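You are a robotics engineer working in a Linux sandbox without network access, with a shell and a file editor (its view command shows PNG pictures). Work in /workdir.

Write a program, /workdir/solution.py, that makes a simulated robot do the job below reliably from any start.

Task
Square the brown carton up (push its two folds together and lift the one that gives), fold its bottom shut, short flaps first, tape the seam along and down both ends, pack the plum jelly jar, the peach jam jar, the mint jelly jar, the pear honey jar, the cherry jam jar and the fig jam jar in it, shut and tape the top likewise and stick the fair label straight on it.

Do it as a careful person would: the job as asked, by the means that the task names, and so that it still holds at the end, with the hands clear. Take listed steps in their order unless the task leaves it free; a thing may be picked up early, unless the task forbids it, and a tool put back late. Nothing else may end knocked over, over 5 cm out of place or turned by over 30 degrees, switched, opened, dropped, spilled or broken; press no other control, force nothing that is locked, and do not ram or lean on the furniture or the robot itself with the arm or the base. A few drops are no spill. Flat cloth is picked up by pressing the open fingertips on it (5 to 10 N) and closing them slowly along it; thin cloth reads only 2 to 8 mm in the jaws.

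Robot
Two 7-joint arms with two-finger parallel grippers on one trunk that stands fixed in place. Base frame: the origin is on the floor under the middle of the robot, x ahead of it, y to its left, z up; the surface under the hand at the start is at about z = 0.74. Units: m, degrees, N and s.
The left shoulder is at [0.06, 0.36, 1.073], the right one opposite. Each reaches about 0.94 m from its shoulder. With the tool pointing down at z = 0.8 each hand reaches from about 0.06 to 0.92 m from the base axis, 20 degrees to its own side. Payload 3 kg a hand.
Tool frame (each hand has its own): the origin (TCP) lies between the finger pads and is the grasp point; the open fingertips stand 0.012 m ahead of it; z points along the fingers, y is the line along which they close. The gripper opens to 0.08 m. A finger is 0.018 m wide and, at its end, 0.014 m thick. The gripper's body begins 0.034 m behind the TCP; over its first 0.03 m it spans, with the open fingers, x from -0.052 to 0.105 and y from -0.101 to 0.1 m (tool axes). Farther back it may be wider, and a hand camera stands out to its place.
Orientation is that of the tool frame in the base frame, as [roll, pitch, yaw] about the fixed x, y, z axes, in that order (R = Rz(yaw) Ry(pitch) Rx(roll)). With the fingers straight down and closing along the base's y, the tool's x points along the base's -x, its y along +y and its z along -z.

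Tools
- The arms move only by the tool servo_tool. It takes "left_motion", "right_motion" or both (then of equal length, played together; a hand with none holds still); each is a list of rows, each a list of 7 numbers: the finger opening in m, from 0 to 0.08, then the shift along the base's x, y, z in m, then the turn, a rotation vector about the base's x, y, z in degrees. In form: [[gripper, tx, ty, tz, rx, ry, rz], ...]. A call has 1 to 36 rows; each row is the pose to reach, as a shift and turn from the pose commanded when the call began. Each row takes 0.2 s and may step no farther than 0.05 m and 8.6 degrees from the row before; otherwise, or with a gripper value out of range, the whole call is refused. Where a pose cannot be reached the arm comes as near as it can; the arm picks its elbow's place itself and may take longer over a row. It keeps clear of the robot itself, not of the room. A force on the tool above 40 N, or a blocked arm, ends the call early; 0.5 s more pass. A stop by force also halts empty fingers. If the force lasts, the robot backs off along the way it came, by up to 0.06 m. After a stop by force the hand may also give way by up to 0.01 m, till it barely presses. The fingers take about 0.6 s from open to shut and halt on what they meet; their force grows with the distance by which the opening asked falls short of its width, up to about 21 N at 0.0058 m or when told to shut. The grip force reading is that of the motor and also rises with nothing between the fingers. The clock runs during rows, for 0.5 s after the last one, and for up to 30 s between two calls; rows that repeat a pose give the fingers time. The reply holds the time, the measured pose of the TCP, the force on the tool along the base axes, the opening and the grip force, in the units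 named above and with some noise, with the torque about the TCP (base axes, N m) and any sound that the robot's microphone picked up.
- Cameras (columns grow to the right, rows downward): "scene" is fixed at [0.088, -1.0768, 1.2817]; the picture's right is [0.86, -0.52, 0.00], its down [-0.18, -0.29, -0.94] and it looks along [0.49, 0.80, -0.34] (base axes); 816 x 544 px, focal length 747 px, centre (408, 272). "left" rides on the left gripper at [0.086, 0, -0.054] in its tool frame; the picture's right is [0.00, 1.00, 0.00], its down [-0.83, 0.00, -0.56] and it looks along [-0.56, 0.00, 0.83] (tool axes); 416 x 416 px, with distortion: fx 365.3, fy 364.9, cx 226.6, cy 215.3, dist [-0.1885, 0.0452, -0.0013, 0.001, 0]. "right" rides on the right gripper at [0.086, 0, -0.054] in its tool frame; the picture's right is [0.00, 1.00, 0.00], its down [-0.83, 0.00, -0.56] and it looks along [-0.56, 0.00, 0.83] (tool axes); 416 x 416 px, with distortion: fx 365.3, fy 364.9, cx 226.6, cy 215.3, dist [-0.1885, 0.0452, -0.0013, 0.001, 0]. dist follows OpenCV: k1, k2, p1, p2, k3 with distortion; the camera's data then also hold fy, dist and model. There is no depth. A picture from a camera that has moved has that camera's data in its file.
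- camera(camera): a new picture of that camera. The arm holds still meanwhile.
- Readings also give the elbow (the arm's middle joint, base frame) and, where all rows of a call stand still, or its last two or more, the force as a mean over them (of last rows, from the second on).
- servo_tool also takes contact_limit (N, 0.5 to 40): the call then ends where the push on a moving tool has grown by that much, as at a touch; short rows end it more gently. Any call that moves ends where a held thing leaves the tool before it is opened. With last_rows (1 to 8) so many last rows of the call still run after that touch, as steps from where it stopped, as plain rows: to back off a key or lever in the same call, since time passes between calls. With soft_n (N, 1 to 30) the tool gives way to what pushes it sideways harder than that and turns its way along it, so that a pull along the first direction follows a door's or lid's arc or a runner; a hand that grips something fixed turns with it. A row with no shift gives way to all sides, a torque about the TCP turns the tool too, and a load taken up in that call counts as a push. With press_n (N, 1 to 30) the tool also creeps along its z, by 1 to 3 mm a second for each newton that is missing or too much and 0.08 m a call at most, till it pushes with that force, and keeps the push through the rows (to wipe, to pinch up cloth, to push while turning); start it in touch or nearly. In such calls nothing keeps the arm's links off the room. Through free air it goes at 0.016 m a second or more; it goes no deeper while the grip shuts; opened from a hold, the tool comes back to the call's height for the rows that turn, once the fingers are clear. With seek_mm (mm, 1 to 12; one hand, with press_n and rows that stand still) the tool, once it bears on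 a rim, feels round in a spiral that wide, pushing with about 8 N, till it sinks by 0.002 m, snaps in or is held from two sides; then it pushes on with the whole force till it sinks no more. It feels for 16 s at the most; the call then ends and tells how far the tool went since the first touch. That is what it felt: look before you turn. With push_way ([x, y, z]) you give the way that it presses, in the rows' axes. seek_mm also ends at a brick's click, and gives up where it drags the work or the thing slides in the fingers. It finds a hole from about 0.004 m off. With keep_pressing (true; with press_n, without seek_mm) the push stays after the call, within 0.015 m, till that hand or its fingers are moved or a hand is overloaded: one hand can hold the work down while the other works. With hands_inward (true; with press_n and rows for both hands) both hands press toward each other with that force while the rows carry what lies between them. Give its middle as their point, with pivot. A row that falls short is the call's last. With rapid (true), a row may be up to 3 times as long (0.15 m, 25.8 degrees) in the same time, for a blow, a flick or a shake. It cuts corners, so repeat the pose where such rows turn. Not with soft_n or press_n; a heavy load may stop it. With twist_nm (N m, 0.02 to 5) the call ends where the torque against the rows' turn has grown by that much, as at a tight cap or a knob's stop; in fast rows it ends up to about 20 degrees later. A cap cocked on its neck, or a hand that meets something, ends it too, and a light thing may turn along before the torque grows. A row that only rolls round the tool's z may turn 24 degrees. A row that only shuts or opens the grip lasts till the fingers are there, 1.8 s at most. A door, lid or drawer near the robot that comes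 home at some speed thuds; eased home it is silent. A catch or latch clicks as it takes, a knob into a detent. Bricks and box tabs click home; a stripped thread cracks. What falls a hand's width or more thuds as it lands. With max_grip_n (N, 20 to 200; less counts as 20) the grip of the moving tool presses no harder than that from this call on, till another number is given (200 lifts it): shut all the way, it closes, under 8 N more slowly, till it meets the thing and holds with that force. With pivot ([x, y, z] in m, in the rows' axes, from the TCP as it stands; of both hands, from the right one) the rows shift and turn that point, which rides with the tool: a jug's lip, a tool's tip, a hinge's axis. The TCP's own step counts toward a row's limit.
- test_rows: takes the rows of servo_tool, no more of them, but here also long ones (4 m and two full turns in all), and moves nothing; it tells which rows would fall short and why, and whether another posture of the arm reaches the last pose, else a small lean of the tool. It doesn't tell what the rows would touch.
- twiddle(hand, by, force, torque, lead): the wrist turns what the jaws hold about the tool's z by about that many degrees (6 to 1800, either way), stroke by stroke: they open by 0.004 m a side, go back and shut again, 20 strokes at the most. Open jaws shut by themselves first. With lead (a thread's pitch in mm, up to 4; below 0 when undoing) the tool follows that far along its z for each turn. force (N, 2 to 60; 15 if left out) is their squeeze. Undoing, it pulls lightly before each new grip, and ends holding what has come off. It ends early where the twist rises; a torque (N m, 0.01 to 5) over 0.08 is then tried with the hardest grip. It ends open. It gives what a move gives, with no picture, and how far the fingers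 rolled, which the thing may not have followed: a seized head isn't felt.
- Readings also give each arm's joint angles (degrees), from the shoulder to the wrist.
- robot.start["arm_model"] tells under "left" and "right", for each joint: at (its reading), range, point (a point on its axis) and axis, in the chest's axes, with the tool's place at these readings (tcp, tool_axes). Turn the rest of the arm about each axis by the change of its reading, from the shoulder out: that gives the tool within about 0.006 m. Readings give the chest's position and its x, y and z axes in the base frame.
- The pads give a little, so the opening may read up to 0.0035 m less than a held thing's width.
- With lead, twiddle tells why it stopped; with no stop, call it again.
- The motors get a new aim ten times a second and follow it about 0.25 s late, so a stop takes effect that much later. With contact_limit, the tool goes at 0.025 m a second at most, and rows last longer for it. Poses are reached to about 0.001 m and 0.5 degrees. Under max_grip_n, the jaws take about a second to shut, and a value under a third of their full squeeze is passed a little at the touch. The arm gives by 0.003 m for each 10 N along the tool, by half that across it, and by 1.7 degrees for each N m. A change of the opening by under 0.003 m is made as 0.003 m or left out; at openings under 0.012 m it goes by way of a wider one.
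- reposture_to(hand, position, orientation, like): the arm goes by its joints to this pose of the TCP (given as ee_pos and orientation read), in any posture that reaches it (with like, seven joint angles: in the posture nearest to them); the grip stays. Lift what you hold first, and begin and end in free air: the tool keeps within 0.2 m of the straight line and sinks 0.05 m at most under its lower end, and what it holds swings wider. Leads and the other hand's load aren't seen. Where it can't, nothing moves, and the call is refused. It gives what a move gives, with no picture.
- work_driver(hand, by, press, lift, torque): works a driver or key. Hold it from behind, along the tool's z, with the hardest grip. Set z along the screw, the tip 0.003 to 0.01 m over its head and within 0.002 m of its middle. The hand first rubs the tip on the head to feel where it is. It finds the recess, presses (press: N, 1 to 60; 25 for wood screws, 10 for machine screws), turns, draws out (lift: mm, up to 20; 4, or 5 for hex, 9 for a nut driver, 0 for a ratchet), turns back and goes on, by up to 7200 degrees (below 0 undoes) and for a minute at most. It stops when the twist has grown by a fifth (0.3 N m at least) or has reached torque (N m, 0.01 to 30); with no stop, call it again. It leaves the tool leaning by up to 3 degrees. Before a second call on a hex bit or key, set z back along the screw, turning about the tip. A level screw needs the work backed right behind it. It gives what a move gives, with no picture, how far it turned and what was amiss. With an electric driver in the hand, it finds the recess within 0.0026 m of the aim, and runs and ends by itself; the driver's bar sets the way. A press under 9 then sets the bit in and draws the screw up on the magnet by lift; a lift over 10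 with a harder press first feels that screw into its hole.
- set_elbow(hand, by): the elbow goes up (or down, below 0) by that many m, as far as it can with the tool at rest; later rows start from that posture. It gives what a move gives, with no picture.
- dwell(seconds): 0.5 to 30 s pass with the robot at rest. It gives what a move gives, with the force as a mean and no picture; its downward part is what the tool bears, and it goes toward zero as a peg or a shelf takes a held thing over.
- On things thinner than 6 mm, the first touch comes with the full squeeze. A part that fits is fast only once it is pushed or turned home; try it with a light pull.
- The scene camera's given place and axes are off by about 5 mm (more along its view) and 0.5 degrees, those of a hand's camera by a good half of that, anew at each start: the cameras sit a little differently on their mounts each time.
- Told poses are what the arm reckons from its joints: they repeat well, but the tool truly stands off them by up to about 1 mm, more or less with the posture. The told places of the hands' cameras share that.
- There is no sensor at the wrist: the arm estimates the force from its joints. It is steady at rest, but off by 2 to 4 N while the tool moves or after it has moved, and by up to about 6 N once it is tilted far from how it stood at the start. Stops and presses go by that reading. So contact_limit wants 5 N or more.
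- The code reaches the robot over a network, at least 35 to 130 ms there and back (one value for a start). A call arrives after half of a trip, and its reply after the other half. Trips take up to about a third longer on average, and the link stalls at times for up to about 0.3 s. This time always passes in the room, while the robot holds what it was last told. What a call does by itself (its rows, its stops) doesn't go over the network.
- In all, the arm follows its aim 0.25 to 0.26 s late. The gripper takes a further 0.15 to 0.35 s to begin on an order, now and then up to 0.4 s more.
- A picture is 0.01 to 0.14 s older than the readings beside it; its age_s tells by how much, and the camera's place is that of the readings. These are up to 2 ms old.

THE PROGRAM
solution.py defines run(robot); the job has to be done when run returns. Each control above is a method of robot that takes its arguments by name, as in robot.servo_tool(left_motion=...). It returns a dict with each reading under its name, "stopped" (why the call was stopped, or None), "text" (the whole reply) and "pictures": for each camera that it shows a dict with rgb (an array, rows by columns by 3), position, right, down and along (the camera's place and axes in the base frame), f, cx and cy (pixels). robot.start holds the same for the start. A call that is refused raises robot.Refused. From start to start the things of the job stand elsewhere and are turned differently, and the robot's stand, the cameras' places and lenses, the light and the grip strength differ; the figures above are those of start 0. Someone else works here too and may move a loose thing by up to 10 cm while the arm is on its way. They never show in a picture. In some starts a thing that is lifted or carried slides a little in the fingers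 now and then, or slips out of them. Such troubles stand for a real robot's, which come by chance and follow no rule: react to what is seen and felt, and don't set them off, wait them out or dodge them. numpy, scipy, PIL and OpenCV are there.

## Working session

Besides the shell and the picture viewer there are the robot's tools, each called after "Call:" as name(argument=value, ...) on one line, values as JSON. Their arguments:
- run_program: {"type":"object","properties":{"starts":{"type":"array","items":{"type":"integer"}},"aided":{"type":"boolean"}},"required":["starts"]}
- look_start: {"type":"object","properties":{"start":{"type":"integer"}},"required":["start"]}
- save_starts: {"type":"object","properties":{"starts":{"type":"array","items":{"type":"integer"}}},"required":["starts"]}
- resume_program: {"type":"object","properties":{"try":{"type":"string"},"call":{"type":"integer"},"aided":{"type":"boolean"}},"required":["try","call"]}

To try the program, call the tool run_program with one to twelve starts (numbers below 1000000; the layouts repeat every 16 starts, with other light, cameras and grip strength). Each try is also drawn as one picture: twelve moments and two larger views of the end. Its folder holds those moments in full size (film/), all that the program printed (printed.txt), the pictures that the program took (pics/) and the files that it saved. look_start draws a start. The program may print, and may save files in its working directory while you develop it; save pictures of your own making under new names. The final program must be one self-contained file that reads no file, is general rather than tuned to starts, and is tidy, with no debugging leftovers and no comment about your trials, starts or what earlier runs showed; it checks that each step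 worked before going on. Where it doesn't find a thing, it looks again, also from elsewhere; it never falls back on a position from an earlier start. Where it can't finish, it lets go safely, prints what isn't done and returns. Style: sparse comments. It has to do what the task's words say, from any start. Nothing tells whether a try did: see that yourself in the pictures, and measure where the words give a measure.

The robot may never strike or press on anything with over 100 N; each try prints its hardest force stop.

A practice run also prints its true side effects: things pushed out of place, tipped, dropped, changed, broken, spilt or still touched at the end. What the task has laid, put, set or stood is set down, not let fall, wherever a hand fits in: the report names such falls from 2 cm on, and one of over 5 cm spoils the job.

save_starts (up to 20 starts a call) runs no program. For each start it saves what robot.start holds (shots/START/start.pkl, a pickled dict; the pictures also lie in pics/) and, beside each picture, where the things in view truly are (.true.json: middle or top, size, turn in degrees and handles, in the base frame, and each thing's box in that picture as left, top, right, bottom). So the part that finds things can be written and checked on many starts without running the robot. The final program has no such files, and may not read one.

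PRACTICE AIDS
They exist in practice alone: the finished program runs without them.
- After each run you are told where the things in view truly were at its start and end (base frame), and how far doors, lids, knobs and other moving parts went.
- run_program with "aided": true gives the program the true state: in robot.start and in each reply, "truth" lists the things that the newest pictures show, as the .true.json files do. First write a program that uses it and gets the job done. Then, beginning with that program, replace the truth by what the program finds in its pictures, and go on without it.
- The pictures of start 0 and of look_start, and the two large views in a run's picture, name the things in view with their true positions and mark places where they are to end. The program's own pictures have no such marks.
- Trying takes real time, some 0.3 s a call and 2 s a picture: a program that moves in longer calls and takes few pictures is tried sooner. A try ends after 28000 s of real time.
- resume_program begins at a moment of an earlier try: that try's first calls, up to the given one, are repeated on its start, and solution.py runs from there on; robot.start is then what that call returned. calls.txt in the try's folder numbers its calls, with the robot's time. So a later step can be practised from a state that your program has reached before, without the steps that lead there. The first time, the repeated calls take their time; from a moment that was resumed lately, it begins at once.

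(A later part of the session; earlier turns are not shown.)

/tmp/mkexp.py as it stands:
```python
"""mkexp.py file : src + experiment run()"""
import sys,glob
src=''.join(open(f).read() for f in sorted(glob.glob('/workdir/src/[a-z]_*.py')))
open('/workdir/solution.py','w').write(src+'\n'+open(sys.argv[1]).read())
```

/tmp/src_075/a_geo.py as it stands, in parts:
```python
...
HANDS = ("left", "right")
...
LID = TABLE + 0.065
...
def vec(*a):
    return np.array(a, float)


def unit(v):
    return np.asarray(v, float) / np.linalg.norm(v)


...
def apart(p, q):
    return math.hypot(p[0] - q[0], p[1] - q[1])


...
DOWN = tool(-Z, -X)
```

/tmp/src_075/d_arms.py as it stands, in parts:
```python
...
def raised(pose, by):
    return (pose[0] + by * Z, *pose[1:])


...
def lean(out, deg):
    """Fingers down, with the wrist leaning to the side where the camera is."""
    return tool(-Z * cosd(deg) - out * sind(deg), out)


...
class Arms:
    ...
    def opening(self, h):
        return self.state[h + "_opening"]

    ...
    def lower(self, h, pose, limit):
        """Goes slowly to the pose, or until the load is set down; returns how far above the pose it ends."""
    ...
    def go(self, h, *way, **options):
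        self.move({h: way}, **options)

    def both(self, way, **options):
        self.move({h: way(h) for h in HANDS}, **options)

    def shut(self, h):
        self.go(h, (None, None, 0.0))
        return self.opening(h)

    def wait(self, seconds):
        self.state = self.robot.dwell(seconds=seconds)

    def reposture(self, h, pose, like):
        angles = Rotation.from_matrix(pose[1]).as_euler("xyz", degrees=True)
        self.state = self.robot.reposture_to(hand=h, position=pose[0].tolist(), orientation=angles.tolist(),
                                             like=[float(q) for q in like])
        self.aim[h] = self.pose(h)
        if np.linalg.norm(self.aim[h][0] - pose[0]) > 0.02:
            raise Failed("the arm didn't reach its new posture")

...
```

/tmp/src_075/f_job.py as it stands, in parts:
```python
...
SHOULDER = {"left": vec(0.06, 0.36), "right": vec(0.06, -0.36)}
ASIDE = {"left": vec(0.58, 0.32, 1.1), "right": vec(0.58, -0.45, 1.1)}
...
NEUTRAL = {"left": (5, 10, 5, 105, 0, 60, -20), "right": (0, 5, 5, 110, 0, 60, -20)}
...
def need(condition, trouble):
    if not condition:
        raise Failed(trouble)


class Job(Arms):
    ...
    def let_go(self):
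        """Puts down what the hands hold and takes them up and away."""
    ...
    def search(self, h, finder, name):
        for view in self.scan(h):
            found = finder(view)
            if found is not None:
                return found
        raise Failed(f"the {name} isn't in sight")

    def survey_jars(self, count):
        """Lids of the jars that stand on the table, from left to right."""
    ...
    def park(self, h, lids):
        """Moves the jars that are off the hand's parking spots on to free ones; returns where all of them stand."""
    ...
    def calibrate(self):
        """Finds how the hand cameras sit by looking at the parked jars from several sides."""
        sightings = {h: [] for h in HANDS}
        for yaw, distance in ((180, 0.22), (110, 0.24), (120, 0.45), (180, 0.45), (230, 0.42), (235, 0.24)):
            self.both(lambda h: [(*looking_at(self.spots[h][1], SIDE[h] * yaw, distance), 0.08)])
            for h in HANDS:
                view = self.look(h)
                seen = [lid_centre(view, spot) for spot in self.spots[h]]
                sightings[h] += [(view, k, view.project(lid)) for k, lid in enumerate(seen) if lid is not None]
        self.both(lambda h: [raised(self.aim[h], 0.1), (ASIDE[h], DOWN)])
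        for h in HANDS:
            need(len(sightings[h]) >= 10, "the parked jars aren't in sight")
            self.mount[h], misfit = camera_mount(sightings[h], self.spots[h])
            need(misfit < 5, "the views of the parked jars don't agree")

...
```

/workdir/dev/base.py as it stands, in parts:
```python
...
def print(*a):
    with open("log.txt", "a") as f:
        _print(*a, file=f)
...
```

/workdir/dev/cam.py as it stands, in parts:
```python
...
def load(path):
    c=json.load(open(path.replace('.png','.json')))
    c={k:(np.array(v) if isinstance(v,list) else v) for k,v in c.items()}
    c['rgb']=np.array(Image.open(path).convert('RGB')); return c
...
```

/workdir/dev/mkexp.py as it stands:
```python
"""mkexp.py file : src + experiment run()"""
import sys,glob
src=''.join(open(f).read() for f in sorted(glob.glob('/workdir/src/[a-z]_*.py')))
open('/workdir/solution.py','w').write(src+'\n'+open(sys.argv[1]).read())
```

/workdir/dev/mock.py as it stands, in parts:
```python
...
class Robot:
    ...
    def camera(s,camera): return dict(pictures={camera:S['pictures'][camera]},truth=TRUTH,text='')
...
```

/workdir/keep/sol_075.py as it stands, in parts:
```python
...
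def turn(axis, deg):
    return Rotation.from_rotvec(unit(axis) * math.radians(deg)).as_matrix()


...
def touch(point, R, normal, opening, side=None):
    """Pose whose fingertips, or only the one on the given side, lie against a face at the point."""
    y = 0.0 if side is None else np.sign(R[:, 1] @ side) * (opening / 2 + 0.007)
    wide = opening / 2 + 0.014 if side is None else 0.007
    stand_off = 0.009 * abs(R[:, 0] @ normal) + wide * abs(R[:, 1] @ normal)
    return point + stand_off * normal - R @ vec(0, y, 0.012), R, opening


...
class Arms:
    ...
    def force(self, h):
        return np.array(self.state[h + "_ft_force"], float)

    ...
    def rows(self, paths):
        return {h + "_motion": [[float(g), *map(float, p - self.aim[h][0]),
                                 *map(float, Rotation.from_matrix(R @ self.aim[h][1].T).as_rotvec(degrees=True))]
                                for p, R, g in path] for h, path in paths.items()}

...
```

```bash
cd /workdir && for s in 80 81 101 83; do echo "== $s"; sed -n '1,/STEP 3/p' runs/068_start$s/log.txt | grep -E '^#|STEP|TROUBLE' | sed -n '/STEP 1/,$p' | sed -E 's/^#([0-9]+) [0-9]+s ([a-z_]+)[^|]*\| l (\[[^]]*\]) F\[[^]]*\] o[0-9.]+ (m[0-9-]+\/[0-9]( q\[[^]]*\])?).*/\2 \4/' | grep -v '^#' | cut -c1-70 | tr '\n' '|'; echo; done
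```

```text
== 80
=== STEP 1 checking the hand cameras, after call 97, real 210 s|calibrate m60/4|calibrate m68/4|calibrate m72/4|calibrate m48/4|calibrate m54/4|calibrate m27/1|calibrate m51/3|wait m51/3|=== STEP 2 squaring the carton, after call 117, real 237 s|overlook m45/3|slide_flat m21/3|slide_flat m23/3|slide_flat m23/3|slide_flat m23/3|slide_flat m29/3|overlook m56/3|open_folds m33/2|open_folds m26/2|open_folds m25/2|open_folds m24/2|open_folds m27/3|open_folds m26/3|wait m26/3|open_folds m44/7|overlook m52/3|overbend m39/4|overbend m11/2 q[-78,-87,125,104,56,-3,39]|overbend m10/2 q[-78,-89,125,103,56,-3,40]|wait m10/2 q[-78,-89,125,103,56,-3,40]|overbend m17/2|overbend m39/4|overlook m50/3|wait m50/3|=== STEP 3 standing it bottom up, after call 152, real 408 s|
== 81
=== STEP 1 checking the hand cameras, after call 100, real 242 s|calibrate m61/4|calibrate m53/2|calibrate m65/2|calibrate m28/1|calibrate m31/1|calibrate m20/1|calibrate m35/3|wait m35/3|=== STEP 2 squaring the carton, after call 120, real 279 s|overlook m26/3|slide_flat m23/3|slide_flat m22/3|slide_flat m22/3|slide_flat m24/3|slide_flat m30/3|overlook m58/3|open_folds m32/2|open_folds m25/2|open_folds m24/2|open_folds m24/2|open_folds m27/3|open_folds m27/3|wait m27/3|open_folds m46/7|overlook m53/3|overbend m39/4|overbend m12/2|overbend m10/2 q[-78,-88,126,103,62,-5,33]|wait m10/2 q[-78,-88,126,103,62,-5,33]|overbend m18/2|overbend m39/4|overlook m53/3|wait m53/3|=== STEP 3 standing it bottom up, after call 155, real 461 s|
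== 101
=== STEP 1 checking the hand cameras, after call 75, real 189 s|calibrate m59/4|calibrate m68/4|calibrate m72/4|calibrate m48/4|calibrate m54/4|calibrate m27/1|calibrate m49/3|wait m49/3|=== STEP 2 squaring the carton, after call 95, real 222 s|overlook m42/3|slide_flat m20/3|slide_flat m21/3|slide_flat m21/3|slide_flat m21/3|slide_flat m27/3|overlook m53/3|open_folds m34/2|open_folds m27/2|open_folds m27/2|open_folds m26/2|open_folds m26/3|open_folds m25/3|wait m25/3|open_folds m43/7|overlook m48/3|overbend m38/4|overbend m10/2 q[-76,-88,123,105,46,-1,51]|overbend m9/2 q[-76,-89,123,104,46,-1,52]|wait m9/2 q[-76,-90,123,104,46,-1,52]|overbend m16/2|overbend m38/4|overlook m48/3|wait m48/3|=== STEP 3 standing it bottom up, after call 130, real 397 s|
== 83
=== STEP 1 checking the hand cameras, after call 100, real 229 s|calibrate m59/4|calibrate m68/4|calibrate m72/4|calibrate m48/4|calibrate m53/4|calibrate m60/4|calibrate m53/4|wait m53/4|=== STEP 2 squaring the carton, after call 120, real 262 s|overlook m71/4|slide_flat m29/2|slide_flat m27/2|slide_flat m26/2|slide_flat m34/2|slide_flat m44/2|overlook m70/4|open_folds m3/7 q[10,42,16,92,-7,45,116]|open_folds m9/7 q[19,51,5,89,2,38,110]|open_folds m11/7 q[22,52,2,88,6,37,108]|open_folds m10/7 q[22,53,2,87,6,38,108]|open_folds m39/2|open_folds m38/2|wait m38/2|open_folds m18/7|overlook m70/4|overbend m39/4|overbend m2/7 q[-10,81,64,108,-148,81,117]|overbend m1/7 q[-9,82,63,108,-149,80,118]|wait m1/7 q[-9,82,63,107,-149,80,118]|overbend m0/7 q[-12,79,68,119,-146,89,119]|overbend m21/2|overlook m28/2|wait m28/2|=== STEP 3 standing it bottom up, after call 155, real 440 s|
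```

```bash
cd /workdir && cat > dev/marg.py <<'E'
"""marg.py RUNPREFIX... : least joint margin and largest force per place in the program, per run"""
import sys,re,glob,collections
M=collections.OrderedDict(); F={}
for pat in sys.argv[1:]:
  for d in sorted(glob.glob('/workdir/runs/'+pat+'*')):
    step=0
    for l in open(d+'/log.txt'):
        if l.startswith('=== STEP'): step=int(l.split()[2])
        m=re.match(r'#\d+ \d+s (\S+)',l)
        if not m: continue
        w=[x.split(':')[0] for x in m.group(1).split('<')]; w=w[-1] if w[0] in('wait','lower','reposture','shut') else w[0]
        for h,f,mm,j in re.findall(r'\| ([lr]) \[[^]]*\] F\[([^]]*)\] o\S+ m(-?\d+)/(\d)',l):
            k=(step,w,h); M.setdefault(k,{}); M[k][d]=min(M[k].get(d,(999,0)),(int(mm),int(j)))
            F[k]=max(F.get(k,0),sum(int(a)**2 for a in f.split(','))**.5)
for k in sorted(M):
    v=sorted(M[k].values())
    if v[0][0]<10 or F[k]>22: print(k,'F%.0f'%F[k],' '.join('%d/%d'%a for a in v[:14]))
E
python dev/marg.py 068 069 07[01]
```

```text
Traceback (most recent call last):
  File "/workdir/dev/marg.py", line 7, in <module>
    for l in open(d+'/log.txt'):
             ~~~~^^^^^^^^^^^^^^
FileNotFoundError: [Errno 2] No such file or directory: '/workdir/runs/069_start2/log.txt'
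```

```bash
cd /workdir && sed -i "s#sorted(glob.glob('/workdir/runs/'+pat+'\*')):#sorted(glob.glob('/workdir/runs/'+pat+'*/log.txt')):#; s#open(d+'/log.txt')#open(d)#" dev/marg.py && python dev/marg.py 067 068
```

```text
(0, 'put_down', 'l') F5 4/6 5/6 9/6 11/6 25/6 28/6 36/6 39/6 40/6 42/4 49/4 51/2
(0, 'set_down', 'l') F5 1/6 3/6 8/6 9/6 23/6 26/6 34/6 37/6 37/6 40/4 48/2 48/2
(2, 'open_folds', 'l') F10 1/7 1/7 1/7 3/7 3/7 4/7 4/7 24/2 24/2 24/2 25/3
(2, 'overbend', 'l') F17 0/7 0/7 0/7 0/7 0/7 0/7 0/7 9/2 10/2 10/2 11/2
(4, 'fold_short', 'r') F24 21/4 23/4 24/4 25/4 25/4 25/4 25/4 25/4 25/4 26/4 27/4
(6, 'lay_tape', 'r') F15 7/4 7/4 7/4 8/4 8/4 8/4 8/4 8/4 8/4 8/4 9/4
(6, 'press_until', 'r') F10 8/4 8/4 8/4 8/4 9/4 9/4 9/4 9/4 9/4 9/4 10/4
```

```bash
cd /workdir && python - <<'E'
p='src/f_job.py'; s=open(p).read()
old="""        self.both(lambda h: [raised(self.aim[h], 0.1), (ASIDE[h], DOWN)])
        for h in HANDS:
            need(len"""
new="""        self.both(lambda h: [raised(self.aim[h], 0.1), (ASIDE[h], DOWN)])
        for h in HANDS:
            self.reposture(h, self.aim[h], NEUTRAL[h])
            need(len"""
assert old in s; open(p,'w').write(s.replace(old,new))
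E
cat > dev/e5.py <<'E'
np.set_printoptions(precision=4,suppress=True,linewidth=200)
def log(*a):
    with open('log.txt','a') as f: print(*a,file=f)
def run(robot):
    j=Job(robot)
    def tr(n):
        T={t['name']:t for t in robot.camera(camera='scene')['truth']}
        t=T.get(n); return (np.array(t['centre']),t['tilt']) if t else (None,None)
    j.go('right',(ASIDE['right'],DOWN))
    for h,n in (('right','fig jam jar'),):
      for tilt,depth in ((42,0.007),(42,0.014),(50,-0.001)):
        for off in (0.02,0.026,0.031,0.036):
            try:
                c,t=tr(n)
                if t>20: return
                out=unit((*(c[:2]-SHOULDER[h]),0)); R=lean(-out,tilt); lid=vec(*c[:2],LID)
                p=lid-off*out-depth*Z
                j.go(h,(p+0.12*Z-0.03*out,R,0.074),(p+0.03*Z,)); j.go(h,(p,),contact_limit=12)
                w=j.shut(h); c1,t1=tr(n)
                if w>0.02:
                    j.go(h,(p+0.03*Z,),step=0.02); j.wait(1); c2,t2=tr(n); w2=j.opening(h)
                    back=np.clip(apart(c,SHOULDER[h])-0.8,-0.03,0.03)
                    j.go(h,(p+0.01*Z-back*out,),step=0.02); j.lower(h,(p-back*out,R),8)
                else: c2,t2,w2=c1,t1,0
                log(tilt,depth,off,'w %.4f %.4f'%(w,w2),'shut',(c1-c)*1000,t1,'lifted',(c2-c)*1000,t2,j.state[h+'_finger_force'])
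                j.go(h,(None,None,0.074),(),()); j.go(h,raised(j.aim[h],0.12))
            except (Failed,robot.Refused) as e:
                log(tilt,depth,off,'FAIL',e); j.go(h,(None,None,0.074),(),()); j.go(h,raised(j.aim[h],0.12))
E
python dev/mkexp.py dev/e5.py; python - <<'E'
import json
for s in (0,1,2,4,6,7,8):
    T=json.load(open(f'/workdir/shots/{s}/pics/000_scene.true.json')) if False else None
E
ls shots/0 shots/0/pics
```

```text
shots/0:
pics
start.pkl

shots/0/pics:
000_left.json
000_left.png
000_left.true.json
000_right.json
000_right.png
000_right.true.json
000_scene.json
000_scene.png
000_scene.true.json
```

```bash
cd /workdir && python - <<'E'
p='dev/e5.py'; s=open(p).read()
s=s.replace("""    j.go('right',(ASIDE['right'],DOWN))
    for h,n in (('right','fig jam jar'),):
""","""    j.label=j.search('left',find_label,'label'); j.gun=j.search('right',find_gun,'gun')
    j.spots={'right':[vec(x,-0.72,LID) for x in (0.745,0.67,0.595)]}
    for _ in range(4):
        try:
            lids=sorted(j.survey_jars(6)[3:],key=lambda l:l[0]); far=max(lids,key=lambda l:l[0])
            j.park('right',[l for l in lids if l is not far]); break
        except Failed as e: log(e); j.let_go()
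    for h,n in (('right','fig jam jar'),):
""")
s=s.replace("camera(camera='scene')['truth']}","camera(camera='scene')['truth']+robot.camera(camera='right')['truth']}")
s=s.replace("    def tr(n):\n","    def tr(n):\n")
open(p,'w').write(s)
E
python dev/mkexp.py dev/e5.py
```

```text
(no output)
```

Call:
run_program(starts=[0,8], aided=true)

```text
start 0: the program ran to its end; ended at 213 s after 192 calls; force stops 0; side effects: none; picture: runs/076_start0/film.png
truly, at the start (base frame, m): brown carton middle [0.719, 0.002, 0.742], turned -93.0 degrees; plum jelly jar middle [0.672, 0.185, 0.772], turned -42.0 degrees; brown carton inside top [0.679, 0.004, 0.816], turned -93.0 degrees; peach jam jar middle [0.768, 0.168, 0.772], turned -33.0 degrees; mint jelly jar middle [0.875, 0.124, 0.772], turned -79.0 degrees; pear honey jar middle [0.666, -0.368, 0.772], turned -82.0 degrees; cherry jam jar middle [0.765, -0.307, 0.772], turned -82.0 degrees; fig jam jar middle [0.758, -0.384, 0.772], turned -98.0 degrees; fair label middle [0.89, 0.277, 0.815], turned -66.0 degrees; brown carton right bottom flap middle [0.632, -0.171, 0.744], turned to -0.0 degrees (shut 90.0, open 0.0); brown carton back bottom flap middle [0.63, -0.139, 0.751], turned to 0.0 degrees (shut 90.0, open 0.0); brown carton left bottom flap middle [0.642, 0.039, 0.748], turned to 0.0 degrees (shut 90.0, open 0.0); brown carton right wall middle [0.711, -0.175, 0.744], turned to 2.0 degrees (shut 90.0, open 0.0); brown carton left wall middle [0.72, 0.035, 0.748], turned to 2.0 degrees (shut 90.0, open 0.0); brown carton back wall middle [0.712, -0.142, 0.751], turned to 178.0 degrees (shut 90.0, open 0.0); label feeder middle [0.92, 0.29, 0.777], turned -66.0 degrees
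truly, at the end (base frame, m): brown carton middle [0.719, 0.002, 0.742], turned -93.0 degrees; plum jelly jar middle [0.672, 0.185, 0.772], turned -42.0 degrees; brown carton inside top [0.679, 0.004, 0.816], turned -93.0 degrees; peach jam jar middle [0.768, 0.168, 0.772], turned -33.0 degrees; mint jelly jar middle [0.875, 0.124, 0.772], turned -79.0 degrees; pear honey jar middle [0.773, -0.716, 0.772], turned -76.0 degrees; cherry jam jar middle [0.766, -0.302, 0.772], turned -82.0 degrees; fig jam jar middle [0.745, -0.773, 0.772], turned -94.0 degrees; fair label middle [0.89, 0.277, 0.815], turned -66.0 degrees; red tape gun middle [0.729, -0.516, 0.769], turned -7.0 degrees
truly, parts that move: brown carton right bottom flap turns from 90 (shut) to 0 (open) degrees: -0 at the start, -0 to -0 on the way, -0 at the end; brown carton back bottom flap turns from 90 (shut) to 0 (open) degrees: 0 at the start, 0 to 0 on the way, 0 at the end; brown carton left bottom flap turns from 90 (shut) to 0 (open) degrees: 0 at the start, 0 to 0 on the way, 0 at the end; brown carton right wall turns from 90 (shut) to 0 (open) degrees: 2 at the start, 2 to 2 on the way, 2 at the end; brown carton left wall turns from 90 (shut) to 0 (open) degrees: 2 at the start, 2 to 2 on the way, 2 at the end; brown carton back wall turns from 90 (shut) to 0 (open) degrees: 178 at the start, 178 to 178 on the way, 178 at the end; brown carton right top flap turns from 90 (shut) to 0 (open) degrees: -0 at the start, -0 to -0 on the way, -0 at the end; brown carton back top flap turns from 90 (shut) to 0 (open) degrees: 0 at the start, 0 to 0 on the way, 0 at the end

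start 8: the program ran to its end; ended at 153 s after 156 calls; force stops 0; side effects: none; picture: runs/076_start8/film.png
truly, at the start (base frame, m): brown carton middle [0.712, -0.067, 0.742], turned -79.0 degrees; plum jelly jar middle [0.632, 0.163, 0.772], turned -55.0 degrees; brown carton inside top [0.673, -0.074, 0.816], turned -79.0 degrees; peach jam jar middle [0.744, 0.149, 0.772], turned -56.0 degrees; mint jelly jar middle [0.852, 0.137, 0.772], turned -85.0 degrees; pear honey jar middle [0.656, -0.355, 0.772], turned -138.0 degrees; cherry jam jar middle [0.755, -0.353, 0.772], turned -88.0 degrees; fig jam jar middle [0.898, -0.348, 0.772], turned -107.0 degrees; fair label middle [0.762, 0.269, 0.815], turned -70.0 degrees; brown carton back bottom flap middle [0.658, -0.225, 0.751], turned to 0.0 degrees (shut 90.0, open 0.0); brown carton front bottom flap middle [0.631, -0.082, 0.742], turned to 0.0 degrees (shut 90.0, open 0.0); brown carton right bottom flap middle [0.668, -0.256, 0.744], turned to -0.0 degrees (shut 90.0, open 0.0); brown carton left bottom flap middle [0.628, -0.05, 0.748], turned to 0.0 degrees (shut 90.0, open 0.0); brown carton back wall middle [0.739, -0.209, 0.751], turned to 178.0 degrees (shut 90.0, open 0.0); brown carton left wall middle [0.705, -0.035, 0.748], turned to 2.0 degrees (shut 90.0, open 0.0); label feeder middle [0.793, 0.281, 0.777], turned -70.0 degrees
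truly, at the end (base frame, m): brown carton middle [0.712, -0.067, 0.742], turned -79.0 degrees; plum jelly jar middle [0.632, 0.163, 0.772], turned -55.0 degrees; brown carton inside top [0.673, -0.074, 0.816], turned -79.0 degrees; peach jam jar middle [0.744, 0.149, 0.772], turned -56.0 degrees; mint jelly jar middle [0.852, 0.137, 0.772], turned -85.0 degrees; pear honey jar middle [0.747, -0.72, 0.772], turned -138.0 degrees; cherry jam jar middle [0.672, -0.721, 0.772], turned -88.0 degrees; fig jam jar middle [0.882, -0.357, 0.772], turned -92.0 degrees; fair label middle [0.762, 0.269, 0.815], turned -70.0 degrees; brown carton back top flap middle [0.82, -0.193, 0.751], turned to 0.0 degrees (shut 90.0, open 0.0); red tape gun middle [0.749, -0.523, 0.769], turned -16.0 degrees; brown carton back wall middle [0.739, -0.209, 0.751], turned to 178.0 degrees (shut 90.0, open 0.0); brown carton right bottom flap middle [0.668, -0.256, 0.744], turned to -0.0 degrees (shut 90.0, open 0.0); brown carton back bottom flap middle [0.658, -0.225, 0.751], turned to 0.0 degrees (shut 90.0, open 0.0); brown carton front top flap middle [0.793, -0.051, 0.742], turned to 0.0 degrees (shut 90.0, open 0.0); leaflet middle [1.032, -0.051, 0.873], turned -83.0 degrees
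truly, parts that move: brown carton back bottom flap turns from 90 (shut) to 0 (open) degrees: 0 at the start, 0 to 0 on the way, 0 at the end; brown carton front bottom flap turns from 90 (shut) to 0 (open) degrees: 0 at the start, 0 to 0 on the way, 0 at the end; brown carton right bottom flap turns from 90 (shut) to 0 (open) degrees: -0 at the start, -0 to -0 on the way, -0 at the end; brown carton left bottom flap turns from 90 (shut) to 0 (open) degrees: 0 at the start, 0 to 0 on the way, 0 at the end; brown carton back wall turns from 90 (shut) to 0 (open) degrees: 178 at the start, 178 to 178 on the way, 178 at the end; brown carton left wall turns from 90 (shut) to 0 (open) degrees: 2 at the start, 2 to 2 on the way, 2 at the end; brown carton back top flap turns from 90 (shut) to 0 (open) degrees: 0 at the start, 0 to 0 on the way, 0 at the end; brown carton front top flap turns from 90 (shut) to 0 (open) degrees: 0 at the start, 0 to 0 on the way, 0 at the end
```

```bash
cd /workdir && for d in runs/076_*; do echo $d; cat $d/log.txt $d/printed.txt | cut -c1-220; done
```

```text
runs/076_start0
stopped in row 1 (right hand): the force on the tool changed by as much as was asked; the commanded pose now lies on the row's line, as far along as the tool got
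stopped in row 1 (right hand): the force on the tool changed by as much as was asked; the commanded pose now lies on the row's line, as far along as the tool got
stopped in row 1 (right hand): the force on the tool changed by as much as was asked; the commanded pose now lies on the row's line, as far along as the tool got
42 0.007 0.02 w 0.0489 0.0489 shut [-1.  0.  1.] 0 lifted [ 0.  0. 30.] 0 20.8
42 0.007 0.026 w 0.0000 0.0000 shut [11. -9.  0.] 0 lifted [11. -9.  0.] 0 16.6
42 0.007 0.031 w 0.0000 0.0000 shut [ 7. -6.  0.] 0 lifted [ 7. -6.  0.] 0 15.2
42 0.007 0.036 w 0.0000 0.0000 shut [ 4. -2.  0.] 0 lifted [ 4. -2.  0.] 0 16.3
42 0.014 0.02 FAIL stopped in row 1 (right hand): the force on the tool changed by as much as was asked; the commanded pose now lies on the row's line, as far along as the tool got
42 0.014 0.026 w 0.0000 0.0000 shut [11. -9.  0.] 0 lifted [11. -9.  0.] 0 16.7
42 0.014 0.031 FAIL stopped in row 1 (right hand): the force on the tool changed by as much as was asked; the commanded pose now lies on the row's line, as far along as the tool got
42 0.014 0.036 w 0.0000 0.0000 shut [ 2. -4.  0.] 0 lifted [ 2. -4.  0.] 0 16.5
50 -0.001 0.02 FAIL stopped in row 1 (right hand): the force on the tool changed by as much as was asked; the commanded pose now lies on the row's line, as far along as the tool got
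50 -0.001 0.026 FAIL stopped in row 1 (right hand): the force on the tool changed by as much as was asked; the commanded pose now lies on the row's line, as far along as the tool got
50 -0.001 0.031 w 0.0000 0.0000 shut [ 7. -7.  0.] 0 lifted [ 7. -7.  0.] 0 15.6
50 -0.001 0.036 w 0.0000 0.0000 shut [ 5. -1.  1.] 0 lifted [ 5. -1.  1.] 0 16.7
runs/076_start8
42 0.007 0.02 w 0.0493 0.0493 shut [0. 0. 1.] 0 lifted [ 0. -1. 31.] 0 21.0
42 0.007 0.026 w 0.0000 0.0000 shut [14.  1.  0.] 0 lifted [14.  1.  0.] 0 15.3
42 0.007 0.031 w 0.0000 0.0000 shut [9. 0. 0.] 0 lifted [9. 0. 0.] 0 16.2
42 0.007 0.036 w 0.0000 0.0000 shut [-77.  -3.   0.] 0 lifted [-77.  -3.   0.] 0 16.0
42 0.014 0.02 w 0.0490 0.0490 shut [ 0. -1.  1.] 1 lifted [ 0. -1. 30.] 1 20.7
42 0.014 0.026 w 0.0000 0.0000 shut [15. -1.  0.] 0 lifted [15. -1.  0.] 0 16.6
42 0.014 0.031 w 0.0000 0.0000 shut [9. 0. 0.] 0 lifted [9. 0. 0.] 0 15.3
42 0.014 0.036 w 0.0000 0.0000 shut [ 5. -1.  0.] 0 lifted [ 5. -1.  0.] 0 16.0
50 -0.001 0.02 w 0.0476 0.0476 shut [ 2. -1.  2.] 3 lifted [-1. -1. 31.] 8 21.4
50 -0.001 0.026 w 0.0000 0.0000 shut [14.  0.  0.] 0 lifted [14.  0.  0.] 0 16.6
50 -0.001 0.031 w 0.0000 0.0000 shut [10. -2.  0.] 0 lifted [10. -2.  0.] 0 16.8
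50 -0.001 0.036 w 0.0000 0.0000 shut [ 5. -1.  1.] 0 lifted [ 5. -1.  1.] 0 16.9
```

```bash
cd /workdir
cat > dev/e6.py <<'E'
np.set_printoptions(precision=4,suppress=True,linewidth=200)
def log(*a):
    with open('log.txt','a') as f: print(*a,file=f)
def run(robot):
    j=Job(robot); h='right'; n='fig jam jar'
    def tr():
        T={t['name']:t for t in robot.camera(camera='scene')['truth']+robot.camera(camera='right')['truth']}
        t=T.get(n); return (np.array(t['centre']),t['tilt']) if t else (None,None)
    j.label=j.search('left',find_label,'label'); j.gun=j.search('right',find_gun,'gun')
    j.spots={'right':[vec(x,-0.72,LID) for x in (0.745,0.67,0.595)]}
    for _ in range(4):
        try:
            lids=sorted(j.survey_jars(6)[3:],key=lambda l:l[0])
            j.park('right',lids[:2]); break
        except Failed as e: log(e); j.let_go()
    for a,press in ((0.02,0.0015),(0.012,0.0015),(0.004,0.0015),(0.004,0.0005),(-0.004,0.0015),(-0.004,0.0005),(-0.012,0.001)):
        try:
            j.go(h,(vec(0.8,-0.36,1.0),DOWN,0.08)); c,t=tr()
            if t>20: break
            out=unit((*(c[:2]-SHOULDER[h]),0)); lid=vec(*c[:2],LID)
            R=turn(np.cross(out,Z),36)@lean(np.cross(Z,out),0)
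            pose=touch(lid+(a+0.0057)*out,R,Z,0.08,out)
            j.go(h,raised(pose,0.1),raised(pose,0.01)); f0=j.force(h)
            if a==0.02:
                for d in (0.925,0.93,0.935,0.94,0.945):
                    for tilt in (30,36,40):
                        R2=turn(np.cross(out,Z),tilt)@lean(np.cross(Z,out),0)
                        p=touch(vec(*SHOULDER[h],LID)+(d+0.0057)*out,R2,Z,0.08,out)
                        log('reach',d,tilt,robot.test_rows(**j.rows({h:[p]}))['text'][:150].replace('\n',' '))
            j.go(h,raised(pose,-press),step=0.002); f1=j.force(h)-f0
            j.go(h,(j.aim[h][0]-0.008*out,),step=0.002); c1,t1=tr(); f2=j.force(h)-f0
            j.go(h,(j.aim[h][0]-0.008*out,),step=0.002); c2,t2=tr(); f3=j.force(h)-f0
            j.go(h,raised(j.aim[h],0.01),step=0.002); j.wait(1); c3,t3=tr()
            log(a,press,'F',f1.round(),f2.round(),f3.round(),(c1-c)*1000,t1,(c2-c)*1000,t2,(c3-c)*1000,t3)
            j.go(h,raised(j.aim[h],0.1))
        except (Failed,robot.Refused) as e:
            log(a,'FAIL',e); j.go(h,raised(j.aim[h],0.12))
E
python dev/mkexp.py dev/e6.py
```

```text
(no output)
```

Call:
run_program(starts=[8,7], aided=true)

```text
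start 8: the program ran to its end; ended at 153 s after 157 calls; force stops 0; side effects: none; picture: runs/077_start8/film.png
truly, at the start (base frame, m): brown carton middle [0.712, -0.067, 0.742], turned -79.0 degrees; plum jelly jar middle [0.632, 0.163, 0.772], turned -55.0 degrees; brown carton inside top [0.673, -0.074, 0.816], turned -79.0 degrees; peach jam jar middle [0.744, 0.149, 0.772], turned -56.0 degrees; mint jelly jar middle [0.852, 0.137, 0.772], turned -85.0 degrees; pear honey jar middle [0.656, -0.355, 0.772], turned -138.0 degrees; cherry jam jar middle [0.755, -0.353, 0.772], turned -88.0 degrees; fig jam jar middle [0.898, -0.348, 0.772], turned -107.0 degrees; fair label middle [0.762, 0.269, 0.815], turned -70.0 degrees; brown carton back bottom flap middle [0.658, -0.225, 0.751], turned to 0.0 degrees (shut 90.0, open 0.0); brown carton front bottom flap middle [0.631, -0.082, 0.742], turned to 0.0 degrees (shut 90.0, open 0.0); brown carton right bottom flap middle [0.668, -0.256, 0.744], turned to -0.0 degrees (shut 90.0, open 0.0); brown carton left bottom flap middle [0.628, -0.05, 0.748], turned to 0.0 degrees (shut 90.0, open 0.0); brown carton back wall middle [0.739, -0.209, 0.751], turned to 178.0 degrees (shut 90.0, open 0.0); brown carton left wall middle [0.705, -0.035, 0.748], turned to 2.0 degrees (shut 90.0, open 0.0); label feeder middle [0.793, 0.281, 0.777], turned -70.0 degrees
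truly, at the end (base frame, m): brown carton middle [0.712, -0.067, 0.742], turned -79.0 degrees; plum jelly jar middle [0.632, 0.163, 0.772], turned -55.0 degrees; brown carton inside top [0.673, -0.074, 0.816], turned -79.0 degrees; peach jam jar middle [0.744, 0.149, 0.772], turned -56.0 degrees; mint jelly jar middle [0.852, 0.137, 0.772], turned -85.0 degrees; pear honey jar middle [0.747, -0.721, 0.772], turned -138.0 degrees; cherry jam jar middle [0.672, -0.721, 0.772], turned -88.0 degrees; fig jam jar middle [0.895, -0.35, 0.772], turned -109.0 degrees; fair label middle [0.762, 0.269, 0.815], turned -70.0 degrees; brown carton back top flap middle [0.82, -0.193, 0.751], turned to 0.0 degrees (shut 90.0, open 0.0); red tape gun middle [0.749, -0.523, 0.769], turned -16.0 degrees; brown carton back wall middle [0.739, -0.209, 0.751], turned to 178.0 degrees (shut 90.0, open 0.0); brown carton right bottom flap middle [0.668, -0.256, 0.744], turned to -0.0 degrees (shut 90.0, open 0.0); brown carton back bottom flap middle [0.658, -0.225, 0.751], turned to 0.0 degrees (shut 90.0, open 0.0); brown carton front top flap middle [0.793, -0.051, 0.742], turned to 0.0 degrees (shut 90.0, open 0.0); brown carton left top flap middle [0.783, -0.02, 0.748], turned to 0.0 degrees (shut 90.0, open 0.0)
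truly, parts that move: brown carton back bottom flap turns from 90 (shut) to 0 (open) degrees: 0 at the start, 0 to 0 on the way, 0 at the end; brown carton front bottom flap turns from 90 (shut) to 0 (open) degrees: 0 at the start, 0 to 0 on the way, 0 at the end; brown carton right bottom flap turns from 90 (shut) to 0 (open) degrees: -0 at the start, -0 to -0 on the way, -0 at the end; brown carton left bottom flap turns from 90 (shut) to 0 (open) degrees: 0 at the start, 0 to 0 on the way, 0 at the end; brown carton back wall turns from 90 (shut) to 0 (open) degrees: 178 at the start, 178 to 178 on the way, 178 at the end; brown carton left wall turns from 90 (shut) to 0 (open) degrees: 2 at the start, 2 to 2 on the way, 2 at the end; brown carton back top flap turns from 90 (shut) to 0 (open) degrees: 0 at the start, 0 to 0 on the way, 0 at the end; brown carton front top flap turns from 90 (shut) to 0 (open) degrees: 0 at the start, 0 to 0 on the way, 0 at the end

start 7: the program ran to its end; ended at 162 s after 157 calls; force stops 0; side effects: none; picture: runs/077_start7/film.png
truly, at the start (base frame, m): brown carton middle [0.726, -0.035, 0.742], turned -90.0 degrees; plum jelly jar middle [0.649, 0.132, 0.772], turned -65.0 degrees; brown carton inside top [0.686, -0.035, 0.816], turned -90.0 degrees; peach jam jar middle [0.741, 0.133, 0.772], turned -45.0 degrees; mint jelly jar middle [0.841, 0.149, 0.772], turned -67.0 degrees; pear honey jar middle [0.606, -0.353, 0.772], turned -117.0 degrees; cherry jam jar middle [0.748, -0.326, 0.772], turned -94.0 degrees; fig jam jar middle [0.886, -0.322, 0.772], turned -131.0 degrees; fair label middle [0.809, 0.292, 0.815], turned -66.0 degrees; brown carton back bottom flap middle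 [0.643, -0.18, 0.751], turned to 0.0 degrees (shut 90.0, open 0.0); brown carton right bottom flap middle [0.647, -0.213, 0.744], turned to -0.0 degrees (shut 90.0, open 0.0); brown carton right wall middle [0.725, -0.213, 0.744], turned to 2.0 degrees (shut 90.0, open 0.0); brown carton back wall middle [0.726, -0.18, 0.751], turned to 178.0 degrees (shut 90.0, open 0.0); label feeder middle [0.839, 0.305, 0.777], turned -66.0 degrees; brown carton right top flap middle [0.804, -0.213, 0.744], turned to -0.0 degrees (shut 90.0, open 0.0); brown carton back top flap middle [0.808, -0.18, 0.751], turned to 0.0 degrees (shut 90.0, open 0.0)
truly, at the end (base frame, m): brown carton middle [0.726, -0.035, 0.742], turned -90.0 degrees; plum jelly jar middle [0.649, 0.132, 0.772], turned -65.0 degrees; brown carton inside top [0.686, -0.035, 0.816], turned -90.0 degrees; peach jam jar middle [0.741, 0.133, 0.772], turned -45.0 degrees; mint jelly jar middle [0.841, 0.149, 0.772], turned -67.0 degrees; fig jam jar middle [0.893, -0.32, 0.772], turned -112.0 degrees; fair label middle [0.809, 0.292, 0.815], turned -66.0 degrees; brown carton right top flap middle [0.804, -0.213, 0.744], turned to -0.0 degrees (shut 90.0, open 0.0); brown carton back top flap middle [0.808, -0.18, 0.751], turned to 0.0 degrees (shut 90.0, open 0.0); brown carton right wall middle [0.725, -0.213, 0.744], turned to 2.0 degrees (shut 90.0, open 0.0); red tape gun middle [0.84, -0.506, 0.769], turned 17.0 degrees; brown carton back wall middle [0.726, -0.18, 0.751], turned to 178.0 degrees (shut 90.0, open 0.0); brown carton right bottom flap middle [0.647, -0.213, 0.744], turned to -0.0 degrees (shut 90.0, open 0.0); brown carton back bottom flap middle [0.643, -0.18, 0.751], turned to 0.0 degrees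 (shut 90.0, open 0.0); brown carton front top flap middle [0.809, -0.036, 0.742], turned to 0.0 degrees (shut 90.0, open 0.0); brown carton left top flap middle [0.805, -0.003, 0.748], turned to 0.0 degrees (shut 90.0, open 0.0)
truly, parts that move: brown carton back bottom flap turns from 90 (shut) to 0 (open) degrees: 0 at the start, 0 to 0 on the way, 0 at the end; brown carton right bottom flap turns from 90 (shut) to 0 (open) degrees: -0 at the start, -0 to -0 on the way, -0 at the end; brown carton right wall turns from 90 (shut) to 0 (open) degrees: 2 at the start, 2 to 2 on the way, 2 at the end; brown carton back wall turns from 90 (shut) to 0 (open) degrees: 178 at the start, 178 to 178 on the way, 178 at the end; brown carton right top flap turns from 90 (shut) to 0 (open) degrees: -0 at the start, -0 to -0 on the way, -0 at the end; brown carton back top flap turns from 90 (shut) to 0 (open) degrees: 0 at the start, 0 to 0 on the way, 0 at the end; brown carton front bottom flap turns from 90 (shut) to 0 (open) degrees: 0 at the start, 0 to 0 on the way, 0 at the end; brown carton front top flap turns from 90 (shut) to 0 (open) degrees: 0 at the start, 0 to 0 on the way, 0 at the end
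```

```bash
cd /workdir && for d in runs/077_*; do echo $d; cat $d/log.txt $d/printed.txt | cut -c1-220; done
```

```text
runs/077_start7
reach 0.925 30 every row is in reach
reach 0.925 36 every row is in reach
reach 0.925 40 every row is in reach
reach 0.93 30 right hand would fall short: row 1 (row 1: the arm is stretched; short by 0.004 m and 0.0 degrees; no clear posture reaches the last pose from here)
reach 0.93 36 every row is in reach
reach 0.93 40 every row is in reach
reach 0.935 30 right hand would fall short: row 1 (row 1: the arm is stretched; short by 0.008 m and 1.0 degrees; no clear posture reaches the last pose from here)
reach 0.935 36 right hand would fall short: row 1 (row 1: the arm is stretched; short by 0.003 m and 0.0 degrees; no clear posture reaches the last pose from here)
reach 0.935 40 every row is in reach
reach 0.94 30 right hand would fall short: row 1 (row 1: the arm is stretched; short by 0.013 m and 1.0 degrees; no clear posture reaches the last pose from here)
reach 0.94 36 right hand would fall short: row 1 (row 1: the arm is stretched; short by 0.008 m and 0.0 degrees; no clear posture reaches the last pose from here)
reach 0.94 40 right hand would fall short: row 1 (row 1: the arm is stretched; short by 0.006 m and 0.0 degrees; no clear posture reaches the last pose from here)
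reach 0.945 30 right hand would fall short: row 1 (row 1: the arm is stretched; short by 0.018 m and 1.0 degrees; no clear posture reaches the last pose from here)
reach 0.945 36 right hand would fall short: row 1 (row 1: the arm is stretched; short by 0.013 m and 0.0 degrees; no clear posture reaches the last pose from here)
reach 0.945 40 right hand would fall short: row 1 (row 1: the arm is stretched; short by 0.011 m and 0.0 degrees; no clear posture reaches the last pose from here)
0.02 0.0015 F [-1.  2.  2.] [3. 2. 4.] [3. 2. 2.] [-3. -1.  0.] 0 [-6. -1.  0.] 0 [-6. -1.  0.] 0
0.012 0.0015 F [2. 1. 2.] [2. 2. 2.] [ 1. -1.  2.] [-3.  0.  0.] 0 [-7.  0.  0.] 0 [-7.  0.  0.] 0
0.004 0.0015 F [1. 0. 1.] [3. 1. 3.] [4. 2. 7.] [-2. -1.  2.] 3 [-6. -1.  4.] 9 [4. 0. 0.] 0
0.004 0.0005 F [0. 0. 1.] [ 1.  2. -1.] [-0.  2.  1.] [-1.  0.  0.] 0 [-1.  0.  0.] 0 [-1.  0.  0.] 0
-0.004 0.0015 F [-0.  0.  3.] [3. 1. 4.] [3. 3. 6.] [-4.  0.  3.] 6 [-8. -1.  5.] 13 [ 7. -1.  0.] 0
-0.004 0.0005 F [-0.  3.  0.] [-1.  2.  1.] [-1.  2.  1.] [0. 0. 0.] 0 [0. 0. 0.] 0 [0. 0. 0.] 0
-0.012 0.001 F [1. 0. 1.] [1. 1. 3.] [-2.  0.  3.] [-4. -1.  3.] 7 [-8. -1.  6.] 13 [10.  4.  0.] 0
runs/077_start8
reach 0.925 30 every row is in reach
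reach 0.925 36 every row is in reach
reach 0.925 40 every row is in reach
reach 0.93 30 right hand would fall short: row 1 (row 1: the arm is stretched; short by 0.004 m and 0.0 degrees; no clear posture reaches the last pose from here)
reach 0.93 36 every row is in reach
reach 0.93 40 every row is in reach
reach 0.935 30 right hand would fall short: row 1 (row 1: the arm is stretched; short by 0.009 m and 1.0 degrees; no clear posture reaches the last pose from here)
reach 0.935 36 every row is in reach
reach 0.935 40 every row is in reach
reach 0.94 30 right hand would fall short: row 1 (row 1: the arm is stretched; short by 0.013 m and 1.0 degrees; no clear posture reaches the last pose from here)
reach 0.94 36 right hand would fall short: row 1 (row 1: the arm is stretched; short by 0.008 m and 0.0 degrees; no clear posture reaches the last pose from here)
reach 0.94 40 right hand would fall short: row 1 (row 1: the arm is stretched; short by 0.006 m and 0.0 degrees; no clear posture reaches the last pose from here)
reach 0.945 30 right hand would fall short: row 1 (row 1: the arm is stretched; short by 0.018 m and 1.0 degrees; no clear posture reaches the last pose from here)
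reach 0.945 36 right hand would fall short: row 1 (row 1: the arm is stretched; short by 0.012 m and 0.0 degrees; no clear posture reaches the last pose from here)
reach 0.945 40 right hand would fall short: row 1 (row 1: the arm is stretched; short by 0.011 m and 0.0 degrees; no clear posture reaches the last pose from here)
0.02 0.0015 F [-1. -1.  3.] [ 1. -0.  4.] [0. 1. 3.] [-2.  0.  0.] 0 [-3.  0.  0.] 0 [-3.  0.  0.] 0
0.012 0.0015 F [-1.  0.  5.] [ 1. -0.  4.] [1. 0. 3.] [-2.  0.  0.] 0 [-2.  0.  0.] 0 [-2.  0.  0.] 0
0.004 0.0015 F [-1. -0.  5.] [ 3. -0.  6.] [4. 1. 4.] [0. 0. 0.] 0 [-2. -1.  1.] 2 [-1. -1.  0.] 0
0.004 0.0005 F [ 1. -0.  3.] [3. 1. 2.] [3. 0. 2.] [0. 0. 0.] 0 [0. 0. 0.] 0 [0. 0. 0.] 0
-0.004 0.0015 F [-0.  1.  4.] [0. 2. 3.] [2. 2. 6.] [-1. -1.  0.] 0 [-5. -1.  3.] 7 [-1. -1.  0.] 0
-0.004 0.0005 F [ 1. -1.  2.] [ 4. -2.  1.] [ 4. -0.  3.] [ 0. -1.  0.] 0 [-4.  0.  3.] 7 [ 1. -1.  0.] 0
-0.012 0.001 F [-0. -1.  2.] [ 2. -0.  4.] [1. 0. 6.] [-4.  0.  3.] 7 [-8.  0.  6.] 13 [3. 1. 0.] 0
```

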